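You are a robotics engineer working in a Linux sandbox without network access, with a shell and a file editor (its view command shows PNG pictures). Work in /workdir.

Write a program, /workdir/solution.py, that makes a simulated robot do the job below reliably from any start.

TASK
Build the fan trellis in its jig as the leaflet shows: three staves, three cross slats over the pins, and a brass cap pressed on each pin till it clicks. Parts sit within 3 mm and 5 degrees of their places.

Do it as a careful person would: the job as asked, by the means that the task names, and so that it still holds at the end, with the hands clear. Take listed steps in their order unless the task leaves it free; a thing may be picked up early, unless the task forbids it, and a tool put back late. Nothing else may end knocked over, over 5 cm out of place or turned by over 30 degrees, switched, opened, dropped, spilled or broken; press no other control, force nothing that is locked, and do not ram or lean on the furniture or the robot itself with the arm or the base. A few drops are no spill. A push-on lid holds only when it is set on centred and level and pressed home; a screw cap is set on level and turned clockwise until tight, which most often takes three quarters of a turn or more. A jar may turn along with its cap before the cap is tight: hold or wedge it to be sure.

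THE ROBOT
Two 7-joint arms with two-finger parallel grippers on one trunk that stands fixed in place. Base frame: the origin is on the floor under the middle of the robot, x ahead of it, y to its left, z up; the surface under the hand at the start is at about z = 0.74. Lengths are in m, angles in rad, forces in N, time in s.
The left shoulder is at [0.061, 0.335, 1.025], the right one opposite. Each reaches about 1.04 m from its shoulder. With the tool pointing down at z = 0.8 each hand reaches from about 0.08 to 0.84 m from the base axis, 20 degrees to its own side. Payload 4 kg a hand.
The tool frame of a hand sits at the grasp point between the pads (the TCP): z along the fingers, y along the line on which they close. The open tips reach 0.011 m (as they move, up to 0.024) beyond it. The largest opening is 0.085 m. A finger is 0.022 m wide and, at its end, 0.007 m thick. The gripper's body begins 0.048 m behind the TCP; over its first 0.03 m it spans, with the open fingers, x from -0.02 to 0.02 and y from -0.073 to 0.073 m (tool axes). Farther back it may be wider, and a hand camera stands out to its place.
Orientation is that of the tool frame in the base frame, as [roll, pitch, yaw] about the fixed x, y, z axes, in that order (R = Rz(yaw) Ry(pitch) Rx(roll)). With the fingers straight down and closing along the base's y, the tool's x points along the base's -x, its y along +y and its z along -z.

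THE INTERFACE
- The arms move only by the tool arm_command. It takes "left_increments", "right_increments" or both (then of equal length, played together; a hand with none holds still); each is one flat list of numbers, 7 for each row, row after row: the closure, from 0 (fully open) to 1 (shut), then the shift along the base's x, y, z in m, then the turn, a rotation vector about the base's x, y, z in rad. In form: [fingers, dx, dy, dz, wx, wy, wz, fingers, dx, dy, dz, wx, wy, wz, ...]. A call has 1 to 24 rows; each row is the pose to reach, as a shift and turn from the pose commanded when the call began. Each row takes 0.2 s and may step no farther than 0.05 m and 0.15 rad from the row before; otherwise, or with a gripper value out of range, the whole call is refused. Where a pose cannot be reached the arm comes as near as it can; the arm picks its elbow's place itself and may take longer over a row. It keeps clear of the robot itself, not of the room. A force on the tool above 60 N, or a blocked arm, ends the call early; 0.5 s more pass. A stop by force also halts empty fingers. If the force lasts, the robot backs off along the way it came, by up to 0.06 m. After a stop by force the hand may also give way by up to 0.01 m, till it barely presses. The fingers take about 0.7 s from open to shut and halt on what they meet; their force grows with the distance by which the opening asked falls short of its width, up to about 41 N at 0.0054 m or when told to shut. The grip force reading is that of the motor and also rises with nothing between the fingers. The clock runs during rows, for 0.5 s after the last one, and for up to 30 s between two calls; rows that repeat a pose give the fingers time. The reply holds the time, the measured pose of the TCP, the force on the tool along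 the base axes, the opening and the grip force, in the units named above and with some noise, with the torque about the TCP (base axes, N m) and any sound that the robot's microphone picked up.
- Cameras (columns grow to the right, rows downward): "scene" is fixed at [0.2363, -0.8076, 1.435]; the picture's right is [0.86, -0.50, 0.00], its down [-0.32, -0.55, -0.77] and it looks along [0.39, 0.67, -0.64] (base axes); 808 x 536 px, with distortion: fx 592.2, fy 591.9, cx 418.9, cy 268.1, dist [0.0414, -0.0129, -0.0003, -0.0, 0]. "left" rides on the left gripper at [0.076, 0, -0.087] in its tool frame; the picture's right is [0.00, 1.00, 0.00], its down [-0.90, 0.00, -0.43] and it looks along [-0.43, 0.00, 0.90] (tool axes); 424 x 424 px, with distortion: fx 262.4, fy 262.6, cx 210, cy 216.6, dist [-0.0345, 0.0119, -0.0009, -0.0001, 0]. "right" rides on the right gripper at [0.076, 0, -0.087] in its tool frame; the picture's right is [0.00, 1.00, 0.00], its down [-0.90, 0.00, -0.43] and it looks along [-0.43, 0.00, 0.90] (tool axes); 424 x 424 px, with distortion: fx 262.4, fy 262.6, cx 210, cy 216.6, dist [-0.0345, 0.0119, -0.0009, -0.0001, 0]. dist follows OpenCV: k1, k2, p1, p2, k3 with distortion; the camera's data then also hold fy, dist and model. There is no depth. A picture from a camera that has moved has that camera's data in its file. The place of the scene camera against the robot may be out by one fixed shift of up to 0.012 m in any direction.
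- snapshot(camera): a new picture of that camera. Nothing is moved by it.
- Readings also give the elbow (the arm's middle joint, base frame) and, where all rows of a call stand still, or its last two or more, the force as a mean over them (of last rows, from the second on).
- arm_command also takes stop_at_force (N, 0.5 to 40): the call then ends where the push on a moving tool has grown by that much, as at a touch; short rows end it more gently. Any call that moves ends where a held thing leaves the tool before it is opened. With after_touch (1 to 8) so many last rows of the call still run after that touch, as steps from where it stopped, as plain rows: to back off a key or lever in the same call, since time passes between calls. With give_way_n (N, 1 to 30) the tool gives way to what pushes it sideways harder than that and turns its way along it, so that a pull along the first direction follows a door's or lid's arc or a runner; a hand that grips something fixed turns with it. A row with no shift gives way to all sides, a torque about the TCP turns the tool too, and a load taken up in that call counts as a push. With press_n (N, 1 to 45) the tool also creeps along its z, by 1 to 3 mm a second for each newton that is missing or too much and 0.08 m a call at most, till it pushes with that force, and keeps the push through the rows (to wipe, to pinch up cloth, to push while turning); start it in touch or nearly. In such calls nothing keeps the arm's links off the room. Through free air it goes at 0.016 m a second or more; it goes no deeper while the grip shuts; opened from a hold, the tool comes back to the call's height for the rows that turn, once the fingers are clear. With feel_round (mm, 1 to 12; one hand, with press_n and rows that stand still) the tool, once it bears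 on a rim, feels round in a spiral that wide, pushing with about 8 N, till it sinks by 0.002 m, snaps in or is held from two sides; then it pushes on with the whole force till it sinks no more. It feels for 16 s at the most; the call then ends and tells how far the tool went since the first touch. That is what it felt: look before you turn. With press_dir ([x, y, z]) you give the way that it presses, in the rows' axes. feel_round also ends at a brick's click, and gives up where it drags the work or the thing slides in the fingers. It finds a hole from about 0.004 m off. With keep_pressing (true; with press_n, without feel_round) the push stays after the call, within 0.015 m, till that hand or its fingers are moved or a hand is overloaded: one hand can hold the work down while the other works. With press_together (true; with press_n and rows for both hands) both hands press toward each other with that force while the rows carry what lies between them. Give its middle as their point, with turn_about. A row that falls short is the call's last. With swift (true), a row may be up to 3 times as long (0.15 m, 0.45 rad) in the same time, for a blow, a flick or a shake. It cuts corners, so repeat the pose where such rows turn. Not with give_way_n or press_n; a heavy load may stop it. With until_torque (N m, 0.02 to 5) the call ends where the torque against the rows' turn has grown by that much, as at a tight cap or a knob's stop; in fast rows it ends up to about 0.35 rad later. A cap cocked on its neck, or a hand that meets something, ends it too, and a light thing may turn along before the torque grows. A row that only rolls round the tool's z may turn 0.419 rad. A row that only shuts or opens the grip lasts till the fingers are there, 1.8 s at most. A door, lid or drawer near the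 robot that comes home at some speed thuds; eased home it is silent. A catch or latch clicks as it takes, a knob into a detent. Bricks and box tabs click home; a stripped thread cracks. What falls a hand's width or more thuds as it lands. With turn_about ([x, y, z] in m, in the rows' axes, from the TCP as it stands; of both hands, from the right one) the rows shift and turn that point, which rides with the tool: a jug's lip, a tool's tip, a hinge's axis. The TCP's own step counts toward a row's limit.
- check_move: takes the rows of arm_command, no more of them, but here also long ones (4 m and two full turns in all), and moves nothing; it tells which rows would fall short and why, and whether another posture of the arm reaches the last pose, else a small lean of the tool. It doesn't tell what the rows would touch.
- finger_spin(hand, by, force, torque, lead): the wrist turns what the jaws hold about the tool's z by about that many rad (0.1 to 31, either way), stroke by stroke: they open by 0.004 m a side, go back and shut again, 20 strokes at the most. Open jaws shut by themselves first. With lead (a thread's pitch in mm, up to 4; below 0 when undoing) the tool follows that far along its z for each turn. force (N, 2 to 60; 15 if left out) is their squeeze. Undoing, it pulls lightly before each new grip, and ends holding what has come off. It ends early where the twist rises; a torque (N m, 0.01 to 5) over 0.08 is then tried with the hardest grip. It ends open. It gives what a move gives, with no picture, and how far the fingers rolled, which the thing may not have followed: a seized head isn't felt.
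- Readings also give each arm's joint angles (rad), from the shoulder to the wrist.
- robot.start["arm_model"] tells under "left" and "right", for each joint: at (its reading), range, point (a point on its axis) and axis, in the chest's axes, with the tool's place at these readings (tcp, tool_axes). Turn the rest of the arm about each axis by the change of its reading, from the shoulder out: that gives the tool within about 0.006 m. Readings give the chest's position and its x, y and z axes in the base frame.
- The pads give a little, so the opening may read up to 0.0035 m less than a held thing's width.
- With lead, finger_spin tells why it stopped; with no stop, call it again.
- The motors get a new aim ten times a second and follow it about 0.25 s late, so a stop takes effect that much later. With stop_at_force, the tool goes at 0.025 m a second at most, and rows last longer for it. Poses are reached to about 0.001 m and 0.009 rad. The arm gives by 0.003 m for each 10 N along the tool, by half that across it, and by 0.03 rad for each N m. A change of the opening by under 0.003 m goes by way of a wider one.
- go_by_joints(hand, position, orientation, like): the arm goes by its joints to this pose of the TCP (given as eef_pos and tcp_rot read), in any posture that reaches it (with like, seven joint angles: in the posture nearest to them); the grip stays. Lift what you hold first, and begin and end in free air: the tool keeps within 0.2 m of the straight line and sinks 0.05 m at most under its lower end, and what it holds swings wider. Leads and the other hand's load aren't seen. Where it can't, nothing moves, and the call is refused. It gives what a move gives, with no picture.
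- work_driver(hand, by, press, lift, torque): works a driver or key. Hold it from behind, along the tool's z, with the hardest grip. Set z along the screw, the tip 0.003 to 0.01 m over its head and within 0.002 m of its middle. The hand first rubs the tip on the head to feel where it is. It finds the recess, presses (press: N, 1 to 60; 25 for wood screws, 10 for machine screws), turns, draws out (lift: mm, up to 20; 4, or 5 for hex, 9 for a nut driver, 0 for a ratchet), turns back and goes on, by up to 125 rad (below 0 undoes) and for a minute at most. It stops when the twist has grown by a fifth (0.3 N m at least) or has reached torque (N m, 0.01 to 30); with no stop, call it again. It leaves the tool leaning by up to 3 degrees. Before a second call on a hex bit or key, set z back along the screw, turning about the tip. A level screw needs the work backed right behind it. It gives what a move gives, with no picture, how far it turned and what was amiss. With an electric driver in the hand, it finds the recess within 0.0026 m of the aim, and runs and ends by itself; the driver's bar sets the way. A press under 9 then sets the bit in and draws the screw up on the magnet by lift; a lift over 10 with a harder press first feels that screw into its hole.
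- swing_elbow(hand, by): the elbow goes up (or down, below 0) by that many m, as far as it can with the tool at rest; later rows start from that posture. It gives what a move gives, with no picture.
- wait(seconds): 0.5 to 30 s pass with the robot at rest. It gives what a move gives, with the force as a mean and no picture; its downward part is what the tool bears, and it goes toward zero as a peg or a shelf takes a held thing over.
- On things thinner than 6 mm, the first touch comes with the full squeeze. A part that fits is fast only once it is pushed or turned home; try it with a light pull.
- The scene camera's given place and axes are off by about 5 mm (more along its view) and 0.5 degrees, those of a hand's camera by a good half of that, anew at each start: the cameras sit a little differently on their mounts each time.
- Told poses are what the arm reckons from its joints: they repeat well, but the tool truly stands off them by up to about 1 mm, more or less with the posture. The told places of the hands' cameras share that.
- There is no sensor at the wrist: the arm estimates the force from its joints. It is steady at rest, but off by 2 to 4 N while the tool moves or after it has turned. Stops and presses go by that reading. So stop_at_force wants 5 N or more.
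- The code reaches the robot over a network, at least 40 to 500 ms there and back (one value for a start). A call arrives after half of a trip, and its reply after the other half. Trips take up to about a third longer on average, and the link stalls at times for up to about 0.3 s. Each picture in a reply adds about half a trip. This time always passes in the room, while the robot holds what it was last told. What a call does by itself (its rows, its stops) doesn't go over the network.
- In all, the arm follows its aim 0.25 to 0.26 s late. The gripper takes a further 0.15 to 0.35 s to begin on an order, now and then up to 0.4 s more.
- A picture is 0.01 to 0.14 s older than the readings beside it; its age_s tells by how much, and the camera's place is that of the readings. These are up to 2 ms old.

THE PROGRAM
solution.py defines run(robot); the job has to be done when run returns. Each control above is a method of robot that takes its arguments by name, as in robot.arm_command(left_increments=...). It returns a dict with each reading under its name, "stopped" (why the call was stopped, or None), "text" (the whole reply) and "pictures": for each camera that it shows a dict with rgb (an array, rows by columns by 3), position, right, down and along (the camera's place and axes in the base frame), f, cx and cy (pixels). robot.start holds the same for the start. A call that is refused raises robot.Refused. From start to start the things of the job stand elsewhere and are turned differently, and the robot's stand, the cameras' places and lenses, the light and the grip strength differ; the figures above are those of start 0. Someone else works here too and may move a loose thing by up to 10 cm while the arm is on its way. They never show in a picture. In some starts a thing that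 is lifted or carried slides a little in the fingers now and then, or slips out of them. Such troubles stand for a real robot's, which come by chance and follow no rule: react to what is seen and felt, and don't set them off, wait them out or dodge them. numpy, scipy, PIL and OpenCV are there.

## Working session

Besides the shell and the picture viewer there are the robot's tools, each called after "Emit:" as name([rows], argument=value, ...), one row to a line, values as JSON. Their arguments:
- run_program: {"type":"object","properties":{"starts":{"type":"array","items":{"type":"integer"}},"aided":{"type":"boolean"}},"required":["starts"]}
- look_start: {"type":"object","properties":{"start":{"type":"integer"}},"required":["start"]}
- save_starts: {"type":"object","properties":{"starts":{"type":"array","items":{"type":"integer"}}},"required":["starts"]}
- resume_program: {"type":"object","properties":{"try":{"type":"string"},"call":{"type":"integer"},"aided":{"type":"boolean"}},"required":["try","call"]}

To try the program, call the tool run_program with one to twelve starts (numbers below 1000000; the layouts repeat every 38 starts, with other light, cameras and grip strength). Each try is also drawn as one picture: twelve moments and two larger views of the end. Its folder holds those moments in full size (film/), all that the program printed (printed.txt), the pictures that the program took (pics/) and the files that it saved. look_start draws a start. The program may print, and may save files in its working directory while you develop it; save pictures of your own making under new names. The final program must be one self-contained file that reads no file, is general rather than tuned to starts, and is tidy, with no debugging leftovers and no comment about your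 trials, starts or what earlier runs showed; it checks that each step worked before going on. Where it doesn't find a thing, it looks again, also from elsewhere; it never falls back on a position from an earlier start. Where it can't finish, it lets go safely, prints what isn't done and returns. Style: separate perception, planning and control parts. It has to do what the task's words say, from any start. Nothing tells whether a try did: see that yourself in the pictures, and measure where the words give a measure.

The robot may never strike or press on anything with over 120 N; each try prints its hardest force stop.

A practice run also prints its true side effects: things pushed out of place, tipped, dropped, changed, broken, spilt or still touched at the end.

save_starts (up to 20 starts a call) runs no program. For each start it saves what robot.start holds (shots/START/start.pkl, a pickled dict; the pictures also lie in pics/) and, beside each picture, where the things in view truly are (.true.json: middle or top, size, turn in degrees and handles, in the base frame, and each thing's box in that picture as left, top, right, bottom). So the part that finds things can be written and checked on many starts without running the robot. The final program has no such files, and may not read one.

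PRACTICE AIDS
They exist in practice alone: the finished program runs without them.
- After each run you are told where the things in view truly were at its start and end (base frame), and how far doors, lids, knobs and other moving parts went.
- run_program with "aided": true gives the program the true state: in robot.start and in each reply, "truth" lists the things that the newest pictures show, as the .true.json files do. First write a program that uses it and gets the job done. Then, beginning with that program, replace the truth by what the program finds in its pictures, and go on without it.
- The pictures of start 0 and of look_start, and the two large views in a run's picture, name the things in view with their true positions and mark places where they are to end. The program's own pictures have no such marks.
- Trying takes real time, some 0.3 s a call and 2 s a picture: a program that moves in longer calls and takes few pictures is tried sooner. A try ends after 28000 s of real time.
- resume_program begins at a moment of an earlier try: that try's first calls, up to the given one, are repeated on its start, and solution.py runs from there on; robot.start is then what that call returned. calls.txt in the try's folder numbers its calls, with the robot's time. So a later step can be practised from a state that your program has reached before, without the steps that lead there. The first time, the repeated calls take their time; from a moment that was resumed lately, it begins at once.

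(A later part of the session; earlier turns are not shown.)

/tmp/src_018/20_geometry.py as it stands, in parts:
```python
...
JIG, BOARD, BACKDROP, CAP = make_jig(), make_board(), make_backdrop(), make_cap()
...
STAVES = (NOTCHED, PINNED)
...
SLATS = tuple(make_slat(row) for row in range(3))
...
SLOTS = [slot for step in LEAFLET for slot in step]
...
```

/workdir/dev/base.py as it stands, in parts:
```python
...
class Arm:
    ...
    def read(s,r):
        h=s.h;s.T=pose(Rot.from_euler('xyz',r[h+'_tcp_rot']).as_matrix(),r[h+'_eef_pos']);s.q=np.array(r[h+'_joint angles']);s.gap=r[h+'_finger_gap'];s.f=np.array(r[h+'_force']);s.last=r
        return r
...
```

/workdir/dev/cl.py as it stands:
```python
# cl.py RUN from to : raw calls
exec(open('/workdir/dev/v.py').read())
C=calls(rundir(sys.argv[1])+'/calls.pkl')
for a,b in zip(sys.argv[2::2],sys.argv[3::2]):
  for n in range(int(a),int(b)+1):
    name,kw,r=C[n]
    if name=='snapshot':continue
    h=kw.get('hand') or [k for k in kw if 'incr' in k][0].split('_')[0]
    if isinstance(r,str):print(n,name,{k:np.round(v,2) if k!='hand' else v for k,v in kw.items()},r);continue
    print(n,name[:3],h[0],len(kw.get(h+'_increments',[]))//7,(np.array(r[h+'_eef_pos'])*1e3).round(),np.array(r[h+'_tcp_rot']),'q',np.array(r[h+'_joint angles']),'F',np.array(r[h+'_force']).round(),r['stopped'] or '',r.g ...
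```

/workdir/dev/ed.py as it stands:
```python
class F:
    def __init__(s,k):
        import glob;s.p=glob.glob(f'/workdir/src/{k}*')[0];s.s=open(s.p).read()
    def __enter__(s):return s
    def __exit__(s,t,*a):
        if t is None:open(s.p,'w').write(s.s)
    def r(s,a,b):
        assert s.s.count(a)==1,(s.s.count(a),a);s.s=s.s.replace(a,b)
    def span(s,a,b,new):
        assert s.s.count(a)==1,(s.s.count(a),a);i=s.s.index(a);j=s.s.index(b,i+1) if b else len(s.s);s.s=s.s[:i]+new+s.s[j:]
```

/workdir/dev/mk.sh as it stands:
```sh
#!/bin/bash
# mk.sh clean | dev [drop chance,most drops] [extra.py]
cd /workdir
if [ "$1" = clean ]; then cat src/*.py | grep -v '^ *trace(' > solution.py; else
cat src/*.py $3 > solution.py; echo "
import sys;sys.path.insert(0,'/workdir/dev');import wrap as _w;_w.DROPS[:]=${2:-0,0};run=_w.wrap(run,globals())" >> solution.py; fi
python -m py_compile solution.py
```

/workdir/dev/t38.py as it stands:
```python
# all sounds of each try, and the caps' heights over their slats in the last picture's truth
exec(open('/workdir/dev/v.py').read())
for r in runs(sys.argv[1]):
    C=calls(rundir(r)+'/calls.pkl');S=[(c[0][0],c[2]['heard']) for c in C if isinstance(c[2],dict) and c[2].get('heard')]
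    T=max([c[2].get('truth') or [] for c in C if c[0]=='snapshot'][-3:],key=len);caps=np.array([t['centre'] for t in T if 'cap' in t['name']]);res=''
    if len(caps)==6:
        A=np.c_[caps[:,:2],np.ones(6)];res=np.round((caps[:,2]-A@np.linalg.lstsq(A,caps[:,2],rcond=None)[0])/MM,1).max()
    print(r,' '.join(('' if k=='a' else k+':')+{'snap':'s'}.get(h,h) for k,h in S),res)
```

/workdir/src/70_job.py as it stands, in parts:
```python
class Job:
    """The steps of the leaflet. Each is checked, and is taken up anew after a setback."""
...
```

Emit:
resume_program(try="022_start136", call=631, aided=true)

```text
start 136: the program ran to its end; ended at 3461 s after 994 calls; force stops 0; side effects: none; picture: runs/023_start136/film.png
truly, at the start (base frame, m): white trellis jig middle [0.495, -0.071, 0.758], turned 8.0 degrees; pinned stave middle [0.609, 0.188, 0.764], turned -160.0 degrees; pinned stave middle [0.66, 0.285, 0.764], turned 0.0 degrees; notched stave middle [0.677, 0.327, 0.757], turned -5.0 degrees; short cross slat middle [0.703, -0.29, 0.761], turned -90.0 degrees; medium cross slat middle [0.703, -0.345, 0.761], turned -90.0 degrees; long cross slat middle [0.703, -0.4, 0.761], turned -90.0 degrees; brass dome cap middle [0.448, -0.442, 0.747], turned 162.0 degrees; brass dome cap middle [0.793, -0.213, 0.756], turned -111.0 degrees; brass dome cap middle [0.603, -0.275, 0.756], turned -41.0 degrees; brass dome cap middle [0.389, -0.243, 0.747], turned 107.0 degrees; brass dome cap middle [0.399, -0.286, 0.747], turned 48.0 degrees; brass dome cap middle [0.473, -0.363, 0.747], turned 175.0 degrees; trellis kit board middle [0.66, -0.06, 0.748], turned -90.0 degrees
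truly, at the end (base frame, m): white trellis jig middle [0.493, -0.065, 0.758], turned 8.0 degrees; pinned stave middle [0.483, -0.01, 0.775], turned 22.0 degrees; pinned stave middle [0.638, 0.165, 0.764], turned -150.0 degrees; notched stave middle [0.494, -0.064, 0.769], turned 8.0 degrees; short cross slat middle [0.452, -0.075, 0.777], turned -157.0 degrees; medium cross slat middle [0.583, -0.01, 0.777], turned -103.0 degrees; long cross slat middle [0.673, 0.007, 0.771], turned 69.0 degrees; brass dome cap middle [0.61, -0.237, 0.756], turned 8.0 degrees; brass dome cap middle [0.594, 0.034, 0.796], turned -167.0 degrees; brass dome cap middle [0.519, 0.004, 0.791], turned 52.0 degrees; brass dome cap middle [0.412, 0.002, 0.764], turned 119.0 degrees; brass dome cap middle [0.468, -0.28, 0.747], turned 147.0 degrees; brass dome cap middle [0.491, -0.042, 0.768], turned -79.0 degrees; trellis kit board middle [0.66, -0.059, 0.748], turned -90.0 degrees; fern green pothos middle [0.947, 0.474, 0.838], turned 90.0 degrees; grey glazed pot middle [0.945, 0.47, 0.78], turned 90.0 degrees
[33] notched stave: the jig is not where it was
[113] left pinned stave: the right arm was stopped: stopped in row 8 (right hand): the held thing left the tool; the commanded pose is now the measured one
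[279] left pinned stave: the pinned stave has been moved
[370] right pinned stave: the part does not go in
[411] left pinned stave: the fingers came down on something
[475] right pinned stave: the slot cannot be reached as the part now sits in the fingers
[548] right pinned stave: the part does not go in
[615] right pinned stave: the part does not go in
[679] right pinned stave: the slot cannot be reached as the part now sits in the fingers
[745] right pinned stave: the part does not go in
[817] right pinned stave: the part does not go in
[890] right pinned stave: the part does not go in
[932] right pinned stave: the right arm was stopped: stopped in row 14 (right hand): the held thing left the tool; the commanded pose is now the measured one
[993] right pinned stave: the pinned stave is no longer in the fingers
[994] Not done: right pinned stave, short slat, medium slat, long slat, left cap of the short slat, left cap of the medium slat, left cap of the long slat, right cap of the short slat, right cap of the medium slat, right cap of the long slat, the click of 6 of the caps
```

```bash
cd /workdir; dev/lg 023_start136 0 115 140 | grep -v 'slat?' | cut -c1-200 | head -60
```

```text
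[33 1374s] track 0.73 0.73 0.73 1.02e+03 <jig e[-1.0 -0.4 0.2] t3/3>
[33 1374s] track 0.47 0.47 0.47 789 <jig e[-0.6 0.3 -0.1] t3/3>
[33 1374s] SAY notched stave: the jig is not where it was
[68 1438s] track 0.74 0.74 0.74 981 <jig e[-1.2 -0.3 0.2] t3/3>
[68 1438s] track 0.59 0.59 0.59 1.04e+03 <jig e[-0.2 0.0 0.4] t2/3>
[68 1438s] track 0.65 0.65 0.65 1.1e+03 <jig e[-0.1 0.7 0.3] t3/3>
[68 1438s] calibrated right -0.0699 [-0.7 -0.2 4.6 0.2 -0.1 -0.1]
[75 1456s] track 0.74 0.74 0.74 979 <jig e[-0.0 0.3 1.3] t3/3>
[75 1456s] track 0.75 0.75 0.75 1.06e+03 <jig e[0.3 0.5 1.4] t3/3>
[75 1456s] track 0.66 0.66 0.66 1.08e+03 <jig e[-0.2 0.6 1.2] t3/3>
[75 1456s] calibrated left 0.68 [0.3 0.7 -1.0 -0.1 -0.1 -0.2]
[75 1456s] stave? 0.70 0.65 175 <pinned e[2.7 -1.2 2.6] t2/3>
[75 1456s] stave? 0.52 0.66 243 <pinned e[3.1 1.0 1.1] t2/3>
[75 1456s] stave? 0.30 0.20 -141 <pinned NONE [293.5 -108.1 777.0]>
[75 1456s] stave? 0.27 0.33 -48 <notched NONE [342.0 -113.0 756.6]>
[75 1456s] stave? 0.26 0.37 -17.2 <notched NONE [342.6 -72.2 762.3]>
[75 1456s] survey <board e[0.2 0.2 0.9] t0/0> <jig e[-0.1 0.4 0.2] t3/3> <notched e[-0.2 0.5 1.1] t3/3> <pinned e[3.1 1.0 1.1] t2/3> <pinned
[79 1479s] track 0.84 0.86 0.86 699 <jig e[-0.3 0.4 0.5] t3/3>
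[79 1479s] accept notched stave 0.66 0.67 699 <notched e[-1.1 0.6 1.7] t3/3>
[79 1479s] sits [-1.2 0.2 1.2] [0.0 0.0 -0.1]
[79 1479s] BUILT notched stave
[83 1486s] track 0.69 0.65 0.78 556 <jig e[-0.2 0.5 0.7] t3/3>
[83 1486s] roll? 0.62 0.62 <pinned e[0.9 -1.6 1.2] t11/3>
[83 1486s] accept pinned stave 0.62 0.61 545 <pinned e[2.2 0.1 2.5] t1/3>
[83 1486s] sits [1.7 -0.3 1.7] [1.3 1.3 0.2]
[83 1486s] plan 0.0104 right 0 0 0.028 [0.0 0.0 19.6]
[86 1496s] accept pinned stave 0.54 0.54 614 <pinned e[2.1 0.0 2.0] t3/3>
[88 1501s] down [0.2 0.4 -0.3]
[89 1502s] grip 13.9 [0.2 0.3 -0.2]
[91 1505s] track 0.85 0.85 0.94 447 <jig e[-1.0 -0.4 0.3] t3/3>
[93 1508s] track 0.78 0.71 0.87 330 <jig e[-0.9 -0.3 0.3] t3/3>
[93 1508s] load 0.50 929 [-1.5 0.0 2.8 -0.1 -1.2 0.1] <pinned e[0.6 -0.3 -1.5] t2/3>
[99 1519s] lowered [0.6 0.9 0.1]
[100 1521s] lowered [0.5 0.7 1.5]
[107 1535s] track 0.68 0.64 0.68 408 <jig e[-1.2 -0.1 0.3] t3/3>
[107 1535s] accept pinned stave 0.53 0.48 687 <pinned e[0.8 -0.3 0.0] t2/3>
[107 1535s] roll? 0.53 0.65 <pinned e[0.4 -2.3 0.5] t11/3>
[107 1535s] accept pinned stave 0.65 0.62 641 <pinned e[0.4 -2.3 0.5] t11/3>
[107 1535s] sits [0.2 -0.0 0.1] [11.1 0.3 -0.0]
[107 1535s] plan 3.16 right 3.00 0 0.028 [0.0 0.0 22.6]
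[109 1540s] accept pinned stave 0.55 0.38 609 <pinned e[0.1 -2.4 0.4] t11/3>
[111 1545s] down [0.6 0.0 -0.6]
[112 1546s] grip 14.8 [0.6 0.1 0.2]
[113 1549s] SAY left pinned stave: the right arm was stopped: stopped in row 8 (right hand): the held thing left the tool; the commanded pos
```

```bash
cd /workdir; grep -h "review" runs/0{13,14,18,20,21,22}*/log.txt | cut -d']' -f2 | grep -v cap | sort -k2 -n | head; grep -h "review" runs/0{13,14,18,20,21,22}*/log.txt | cut -d']' -f2 | sort -k2 -n | head -8; sed -n '/^class Slot/,/^SLOTS/p' src/20_geometry.py
```

```text
 review 0.43 right cap of the medium slat
 review 0.50 right cap of the medium slat
 review 0.52 left cap of the medium slat
 review 0.52 left cap of the short slat
 review 0.53 right cap of the medium slat
 review 0.54 left cap of the long slat
 review 0.54 left cap of the medium slat
 review 0.54 left cap of the short slat
class Slot:
    """A place in the trellis: side -1, 0 or 1 of the fan, row 0, 1 or 2 from the staves' tips."""
    shape: Shape
    side: int = 0
    row: int = 0

    @property
    def local(self):
        if self.shape in STAVES:
            return stave_slot(self.side)
        if self.shape is CAP:
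            return shift(*pin_place(self.side, self.row), 27.5 * MM)
        return shift(pin_place(1, self.row)[0], 0, 16 * MM) @ turn(z=np.pi / 2)

    def __str__(self):
        where = f" of the {SLATS[self.row].name}" if self.shape is CAP else ""
        return ("", "left ", "right ")[self.side] + self.shape.name + where


LEAFLET = ([Slot(NOTCHED)],
           [Slot(PINNED, side) for side in (1, -1)],
           [Slot(SLATS[row], 0, row) for row in range(3)],
           [Slot(CAP, side, row) for side in (1, -1) for row in range(3)])
SLOTS = [slot for step in LEAFLET for slot in step]
```

```bash
cd /workdir; python - <<'E'
exec(open('/workdir/dev/ed.py').read())
with F('20') as f:
    f.r('''    def __str__(self):
        where''','''    def pins_down(self, other):
        """Whether a part in this slot keeps the part in the other one from leaving."""
        if self.shape is CAP and other.shape in SLATS:
            return self.row == other.row
        return self.shape in SLATS and other.shape in STAVES

    def __str__(self):
        where''')
with F('40') as f:
    f.r('''        """Strikes off the built-in parts that the views do not bear out."""
        for slot, part in list(self.built.items()):
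            copy''','''        """Strikes off, from the top down, the built-in parts that the views do not bear out."""
        for slot in reversed(SLOTS):
            part = self.built.get(slot)
            if part is None or any(other.pins_down(slot) for other in self.built):
                continue
            copy''')
E
cat > dev/x_pop.py <<'E'

_place, _n = Job.place, [0]
def place(self, arm, slot):
    if slot.shape is CAP:
        _n[0] += 1
        if _n[0] == 2:
            keep = Job.press
            Job.press = lambda *a: None
            try: return _place(self, arm, slot)[0], True
            finally: Job.press = keep
    return _place(self, arm, slot)
Job.place = place
E
dev/mk.sh dev 0,0 dev/x_pop.py
```

```text
(no output)
```

Emit:
run_program(starts=[152,153,155,186], aided=true)

```text
start 152: the program ran to its end; ended at 672 s after 388 calls; force stops 0; side effects: none; picture: runs/024_start152/film.png
truly, at the start (base frame, m): white trellis jig middle [0.587, -0.062, 0.759], turned 81.0 degrees; pinned stave middle [0.66, 0.165, 0.764], turned 0.0 degrees; pinned stave middle [0.66, 0.285, 0.764], turned 0.0 degrees; notched stave middle [0.66, 0.225, 0.757], turned 0.0 degrees; short cross slat middle [0.703, -0.29, 0.761], turned -90.0 degrees; medium cross slat middle [0.703, -0.345, 0.761], turned -90.0 degrees; long cross slat middle [0.703, -0.4, 0.761], turned -90.0 degrees; brass dome cap middle [0.769, -0.189, 0.756], turned 23.0 degrees; brass dome cap middle [0.768, -0.434, 0.756], turned -15.0 degrees; brass dome cap middle [0.524, -0.499, 0.747], turned -39.0 degrees; brass dome cap middle [0.434, -0.349, 0.747], turned 129.0 degrees; brass dome cap middle [0.448, -0.454, 0.747], turned 103.0 degrees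; brass dome cap middle [0.481, -0.33, 0.747], turned -36.0 degrees; trellis kit board middle [0.66, -0.06, 0.748], turned -90.0 degrees
truly, at the end (base frame, m): white trellis jig middle [0.587, -0.061, 0.759], turned 81.0 degrees; pinned stave middle [0.532, -0.054, 0.776], turned 94.0 degrees; pinned stave middle [0.643, -0.072, 0.776], turned 67.0 degrees; notched stave middle [0.588, -0.059, 0.769], turned 81.0 degrees; short cross slat middle [0.581, -0.101, 0.777], turned -100.0 degrees; medium cross slat middle [0.594, -0.025, 0.777], turned -100.0 degrees; long cross slat middle [0.606, 0.052, 0.777], turned -99.0 degrees; brass dome cap middle [0.528, -0.014, 0.79], turned 51.0 degrees; brass dome cap middle [0.658, -0.036, 0.789], turned 34.0 degrees; brass dome cap middle [0.69, 0.038, 0.789], turned 100.0 degrees; brass dome cap middle [0.627, -0.109, 0.789], turned 146.0 degrees; brass dome cap middle [0.522, 0.066, 0.789], turned 164.0 degrees; brass dome cap middle [0.535, -0.094, 0.789], turned -10.0 degrees; trellis kit board middle [0.66, -0.06, 0.748], turned -90.0 degrees
[388] The trellis is built, and all six caps have clicked home.

start 153: the program ran to its end; ended at 1963 s after 974 calls; force stops 0; side effects: none; picture: runs/024_start153/film.png
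truly, at the start (base frame, m): white trellis jig middle [0.632, 0.058, 0.759], turned -84.0 degrees; pinned stave middle [0.648, 0.454, 0.764], turned -1.0 degrees; pinned stave middle [0.66, 0.385, 0.764], turned 0.0 degrees; notched stave middle [0.66, 0.325, 0.757], turned 0.0 degrees; short cross slat middle [0.702, -0.19, 0.761], turned -90.0 degrees; medium cross slat middle [0.703, -0.245, 0.761], turned -90.0 degrees; long cross slat middle [0.703, -0.3, 0.761], turned -90.0 degrees; brass dome cap middle [0.571, -0.393, 0.747], turned -98.0 degrees; brass dome cap middle [0.345, -0.106, 0.747], turned 43.0 degrees; brass dome cap middle [0.45, -0.151, 0.747], turned -146.0 degrees; brass dome cap middle [0.551, -0.346, 0.756], turned -63.0 degrees; brass dome cap middle [0.749, -0.367, 0.756], turned 110.0 degrees; brass dome cap middle [0.698, -0.151, 0.756], turned 150.0 degrees; trellis kit board middle [0.66, 0.04, 0.748], turned -90.0 degrees
truly, at the end (base frame, m): white trellis jig middle [0.644, 0.063, 0.759], turned -83.0 degrees; pinned stave middle [0.588, 0.058, 0.776], turned -97.0 degrees; pinned stave middle [0.699, 0.073, 0.776], turned -68.0 degrees; notched stave middle [0.644, 0.061, 0.769], turned -83.0 degrees; short cross slat middle [0.639, 0.104, 0.777], turned -83.0 degrees; medium cross slat middle [0.65, 0.027, 0.777], turned -83.0 degrees; long cross slat middle [0.66, -0.05, 0.777], turned -82.0 degrees; brass dome cap middle [0.574, -0.061, 0.789], turned 1.0 degrees; brass dome cap middle [0.593, 0.098, 0.789], turned 89.0 degrees; brass dome cap middle [0.714, 0.036, 0.79], turned -146.0 degrees; brass dome cap middle [0.584, 0.018, 0.789], turned -32.0 degrees; brass dome cap middle [0.744, -0.039, 0.789], turned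 128.0 degrees; brass dome cap middle [0.685, 0.11, 0.789], turned 158.0 degrees; trellis kit board middle [0.663, 0.041, 0.748], turned -90.0 degrees; trellis leaflet middle [0.94, -0.167, 0.873], turned -91.0 degrees
[492] last look: the right arm was stopped: stopped in row 3 (right hand): the arm was blocked; the commanded pose is now the measured one
[544] last look: the right arm was stopped: stopped in row 3 (right hand): the arm was blocked; the commanded pose is now the measured one
[596] last look: the right arm was stopped: stopped in row 3 (right hand): the arm was blocked; the commanded pose is now the measured one
[650] last look: the right arm was stopped: stopped in row 3 (right hand): the arm was blocked; the commanded pose is now the measured one
[703] last look: the right arm was stopped: stopped in row 3 (right hand): the arm was blocked; the commanded pose is now the measured one
[758] last look: the right arm was stopped: stopped in row 3 (right hand): the arm was blocked; the commanded pose is now the measured one
[812] last look: the right arm was stopped: stopped in row 3 (right hand): the arm was blocked; the commanded pose is now the measured one
[865] last look: the right arm was stopped: stopped in row 3 (right hand): the arm was blocked; the commanded pose is now the measured one
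[918] last look: the right arm was stopped: stopped in row 3 (right hand): the arm was blocked; the commanded pose is now the measured one
[973] last look: the right arm was stopped: stopped in row 3 (right hand): the arm was blocked; the commanded pose is now the measured one
[974] Not done: the last look, the click of 1 of the caps

start 155: the program ran to its end; ended at 895 s after 443 calls; force stops 0; side effects: none; picture: runs/024_start155/film.png
truly, at the start (base frame, m): white trellis jig middle [0.485, 0.046, 0.758], turned 145.0 degrees; pinned stave middle [0.66, 0.265, 0.764], turned 0.0 degrees; pinned stave middle [0.569, 0.365, 0.764], turned 3.0 degrees; notched stave middle [0.66, 0.325, 0.757], turned 0.0 degrees; short cross slat middle [0.703, -0.19, 0.761], turned -90.0 degrees; medium cross slat middle [0.703, -0.245, 0.761], turned -90.0 degrees; long cross slat middle [0.703, -0.3, 0.761], turned -90.0 degrees; brass dome cap middle [0.516, -0.342, 0.756], turned 116.0 degrees; brass dome cap middle [0.788, -0.127, 0.756], turned 26.0 degrees; brass dome cap middle [0.508, -0.419, 0.747], turned 173.0 degrees; brass dome cap middle [0.73, -0.418, 0.747], turned 179.0 degrees; brass dome cap middle [0.615, -0.344, 0.756], turned 38.0 degrees; brass dome cap middle [0.631, -0.379, 0.756], turned -174.0 degrees; trellis kit board middle [0.66, 0.04, 0.748], turned -90.0 degrees
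truly, at the end (base frame, m): white trellis jig middle [0.485, 0.047, 0.758], turned 144.0 degrees; pinned stave middle [0.519, 0.092, 0.777], turned 130.0 degrees; pinned stave middle [0.454, 0.0, 0.774], turned 158.0 degrees; notched stave middle [0.482, 0.048, 0.769], turned 145.0 degrees; short cross slat middle [0.517, 0.023, 0.778], turned -36.0 degrees; medium cross slat middle [0.454, 0.068, 0.775], turned -35.0 degrees; long cross slat middle [0.391, 0.114, 0.773], turned -35.0 degrees; brass dome cap middle [0.416, 0.014, 0.786], turned 164.0 degrees; brass dome cap middle [0.49, -0.015, 0.788], turned -2.0 degrees; brass dome cap middle [0.492, 0.122, 0.788], turned -148.0 degrees; brass dome cap middle [0.44, 0.183, 0.786], turned -126.0 degrees; brass dome cap middle [0.342, 0.044, 0.782], turned 107.0 degrees; brass dome cap middle [0.544, 0.061, 0.79], turned -112.0 degrees; trellis kit board middle [0.66, 0.04, 0.748], turned -90.0 degrees
[443] The trellis is built, and all six caps have clicked home.

start 186: the program ran to its end; ended at 1102 s after 513 calls; force stops 0; side effects: none; picture: runs/024_start186/film.png
truly, at the start (base frame, m): white trellis jig middle [0.473, -0.148, 0.757], turned 0.0 degrees; pinned stave middle [0.614, 0.198, 0.764], turned 0.0 degrees; pinned stave middle [0.66, 0.285, 0.764], turned 0.0 degrees; notched stave middle [0.77, 0.229, 0.757], turned 0.0 degrees; short cross slat middle [0.703, -0.29, 0.761], turned -90.0 degrees; medium cross slat middle [0.703, -0.345, 0.761], turned -90.0 degrees; long cross slat middle [0.703, -0.4, 0.761], turned -90.0 degrees; brass dome cap middle [0.6, -0.31, 0.756], turned -173.0 degrees; brass dome cap middle [0.519, -0.442, 0.756], turned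 145.0 degrees; brass dome cap middle [0.707, -0.234, 0.756], turned -78.0 degrees; brass dome cap middle [0.699, -0.477, 0.756], turned 58.0 degrees; brass dome cap middle [0.46, -0.483, 0.747], turned -32.0 degrees; brass dome cap middle [0.591, -0.448, 0.756], turned -57.0 degrees; trellis kit board middle [0.66, -0.06, 0.748], turned -90.0 degrees
truly, at the end (base frame, m): white trellis jig middle [0.472, -0.147, 0.757], turned 0.0 degrees; pinned stave middle [0.468, -0.09, 0.775], turned 15.0 degrees; pinned stave middle [0.47, -0.203, 0.775], turned -14.0 degrees; notched stave middle [0.473, -0.147, 0.768], turned 1.0 degrees; short cross slat middle [0.43, -0.147, 0.774], turned -180.0 degrees; medium cross slat middle [0.507, -0.146, 0.777], turned 1.0 degrees; long cross slat middle [0.585, -0.146, 0.781], turned -179.0 degrees; brass dome cap middle [0.429, -0.1, 0.785], turned -131.0 degrees; brass dome cap middle [0.431, -0.193, 0.786], turned -171.0 degrees; brass dome cap middle [0.507, -0.08, 0.789], turned -63.0 degrees; brass dome cap middle [0.586, -0.231, 0.793], turned 71.0 degrees; brass dome cap middle [0.584, -0.06, 0.793], turned 12.0 degrees; brass dome cap middle [0.508, -0.212, 0.789], turned -4.0 degrees; trellis kit board middle [0.66, -0.06, 0.748], turned -90.0 degrees
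[513] The trellis is built, and all six caps have clicked home.
```

```bash
cd /workdir; python dev/t38.py '024_*'; for s in 152 155 186; do grep -E "\] press|BUILT.*cap|entered" runs/024_start$s/log.txt | grep -v entered; echo; done; python dev/cl.py 024_start153 476 494 | cut -c1-150
```

```text
024_start152 s s s s s s 0.7
024_start153 s s s s s 0.7
024_start155 s s s s s s 0.7
024_start186 s s s s s s 0.5
[231 415s] press [1.3 0.0 -1.5] [1.6 -0.1 8.1] [-2.5 -1.5 13.4] 1
[234 419s] BUILT left cap of the short slat
[261 465s] BUILT left cap of the medium slat
[289 509s] press [0.8 -0.6 -1.5] [1.6 -0.7 10.6] [-3.0 -1.4 14.3] 1
[292 514s] BUILT right cap of the short slat
[319 558s] press [0.3 -0.4 -1.4] [1.6 -0.1 10.5] [-4.0 -2.6 15.0] 1
[322 562s] BUILT right cap of the medium slat
[349 608s] press [0.3 0.1 -1.9] [1.8 1.1 10.2] [-2.3 -1.2 16.6] 1
[352 612s] BUILT left cap of the long slat
[379 657s] press [0.8 0.0 -1.8] [1.8 0.2 10.5] [-2.2 -1.6 11.8] 1
[382 661s] BUILT right cap of the long slat

[250 522s] press [0.1 0.0 -1.8] [-0.3 -0.3 7.6] [-3.3 -2.4 14.2] 1
[253 526s] BUILT left cap of the short slat
[281 582s] BUILT left cap of the medium slat
[307 632s] press [0.3 0.1 -1.5] [0.3 0.9 7.8] [-2.1 -2.7 15.3] 1
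[310 636s] BUILT left cap of the long slat
[338 688s] press [1.1 0.5 -3.3] [2.1 1.0 9.2] [-0.5 -0.6 10.5] 1
[341 693s] BUILT right cap of the short slat
[385 780s] press [0.0 0.4 -1.6] [0.3 0.4 11.2] [-5.0 -5.4 15.5] 1
[388 785s] BUILT right cap of the medium slat
[433 874s] press [0.4 0.4 -1.4] [1.0 1.8 10.8] [-2.2 -1.7 14.0] 1
[436 879s] BUILT right cap of the long slat

[228 519s] press [0.9 -0.3 -1.9] [1.0 -1.1 7.2] [-1.8 -3.2 14.0] 1
[231 524s] BUILT left cap of the short slat
[259 586s] BUILT left cap of the medium slat
[288 648s] press [0.4 -0.5 -2.1] [0.9 -0.7 6.7] [-3.0 -2.2 14.1] 1
[291 653s] BUILT right cap of the short slat
[320 714s] press [0.6 0.3 -1.3] [1.4 0.2 7.7] [-2.5 -1.5 15.1] 1
[323 720s] BUILT right cap of the medium slat
[355 787s] press [1.9 0.0 -5.6] [3.9 0.1 9.6] [1.0 -0.2 15.6] 1
[358 793s] BUILT right cap of the long slat
[390 859s] press [1.8 -0.3 -5.6] [3.8 -0.7 9.5] [1.6 -2.2 14.8] 1
[393 865s] BUILT left cap of the long slat
[417 909s] press [1.9 1.0 -9.9] [8.1 4.8 32.4] [-0.7 -2.6 45.3] 0
[441 956s] press [1.8 0.7 -8.5] [9.7 2.4 30.9] [-0.8 -2.4 46.3] 0
[464 1002s] press [2.4 0.5 -6.4] [9.6 2.2 26.9] [-1.4 -2.5 51.3] 0
[485 1044s] press [1.3 0.5 -5.9] [3.8 1.9 24.2] [-7.6 -4.8 51.3] 0
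[504 1082s] press [1.1 0.3 -5.3] [1.8 0.4 9.7] [1.0 -1.9 17.0] 1

476 arm r 18 [725. -49. 845.] [ 3.14 -0.3   0.52] q [ 0.32  0.96 -0.14  1.03  0.1   0.85  0.08] F [-3. -2. -4.]   
477 arm r 6 [725. -48. 825.] [ 3.14 -0.3   0.52] q [ 0.32  0.98 -0.14  1.05  0.1   0.81  0.08] F [-3. -0. -4.]   
478 arm r 3 [725. -48. 822.] [ 3.14 -0.3   0.52] q [ 0.32  0.99 -0.14  1.05  0.1   0.81  0.08] F [-2. -3. -4.]   
479 arm r 3 [725. -48. 820.] [ 3.14 -0.3   0.52] q [ 0.32  0.99 -0.14  1.06  0.1   0.8   0.08] F [-3. -2.  0.]   
480 arm r 3 [725. -48. 820.] [ 3.14 -0.31  0.52] q [ 0.32  0.99 -0.14  1.06  0.1   0.8   0.08] F [-4. -3.  3.]   
481 arm r 3 [725. -48. 820.] [ 3.14 -0.31  0.52] q [ 0.32  0.99 -0.13  1.06  0.1   0.79  0.08] F [-4. -2.  6.]   
482 arm r 3 [726. -48. 820.] [ 3.14 -0.31  0.52] q [ 0.32  0.99 -0.14  1.06  0.1   0.79  0.08] F [-4. -3. 10.]   
483 arm r 3 [726. -48. 820.] [ 3.14 -0.32  0.52] q [ 0.32  0.99 -0.14  1.07  0.1   0.78  0.08] F [-6. -3. 12.]   
484 arm r 3 [726. -48. 819.] [ 3.14 -0.32  0.52] q [ 0.32  0.99 -0.14  1.07  0.1   0.77  0.08] F [-6. -4. 15.]   
485 arm r 3 [726. -48. 819.] [ 3.14 -0.32  0.52] q [ 0.32  0.98 -0.14  1.08  0.1   0.76  0.08] F [-6. -3. 17.]   
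486 arm r 3 [726. -48. 819.] [ 3.14 -0.33  0.52] q [ 0.32  0.98 -0.13  1.09  0.1   0.75  0.08] F [-5. -2. 21.]   
487 arm r 3 [726. -48. 819.] [ 3.14 -0.33  0.52] q [ 0.32  0.98 -0.13  1.09  0.1   0.75  0.08] F [-6. -3. 23.]   
488 arm r 3 [726. -48. 819.] [ 3.13 -0.33  0.52] q [ 0.32  0.98 -0.13  1.1   0.1   0.74  0.08] F [-7. -3. 27.]   
489 arm r 3 [726. -48. 819.] [ 3.13 -0.34  0.52] q [ 0.32  0.98 -0.13  1.1   0.1   0.73  0.08] F [-7. -3. 31.]   
490 arm r 3 [726. -48. 819.] [ 3.13 -0.34  0.52] q [ 0.32  0.98 -0.13  1.1   0.1   0.73  0.08] F [-9. -4. 34.]   
491 arm r 3 [726. -48. 819.] [ 3.13 -0.34  0.52] q [ 0.32  0.97 -0.13  1.11  0.1   0.72  0.08] F [-8. -3. 37.]   
492 arm r 3 [726. -49. 820.] [ 3.13 -0.35  0.53] q [ 0.32  0.97 -0.13  1.12  0.11  0.71  0.08] F [-5. -3.  2.] stopped in row 3 (right hand): the arm 
493 arm r 5 [726. -48. 858.] [ 3.13 -0.35  0.52] q [ 0.32  0.92 -0.14  1.09  0.1   0.79  0.08] F [-3. -2. -4.]   
494 arm r 18 [ 401. -569.  918.] [ 3.14 -0.    0.  ] q [-0.61  0.39  0.01  1.81 -0.    0.94  0.62] F [-2. -0. -3.]   
```

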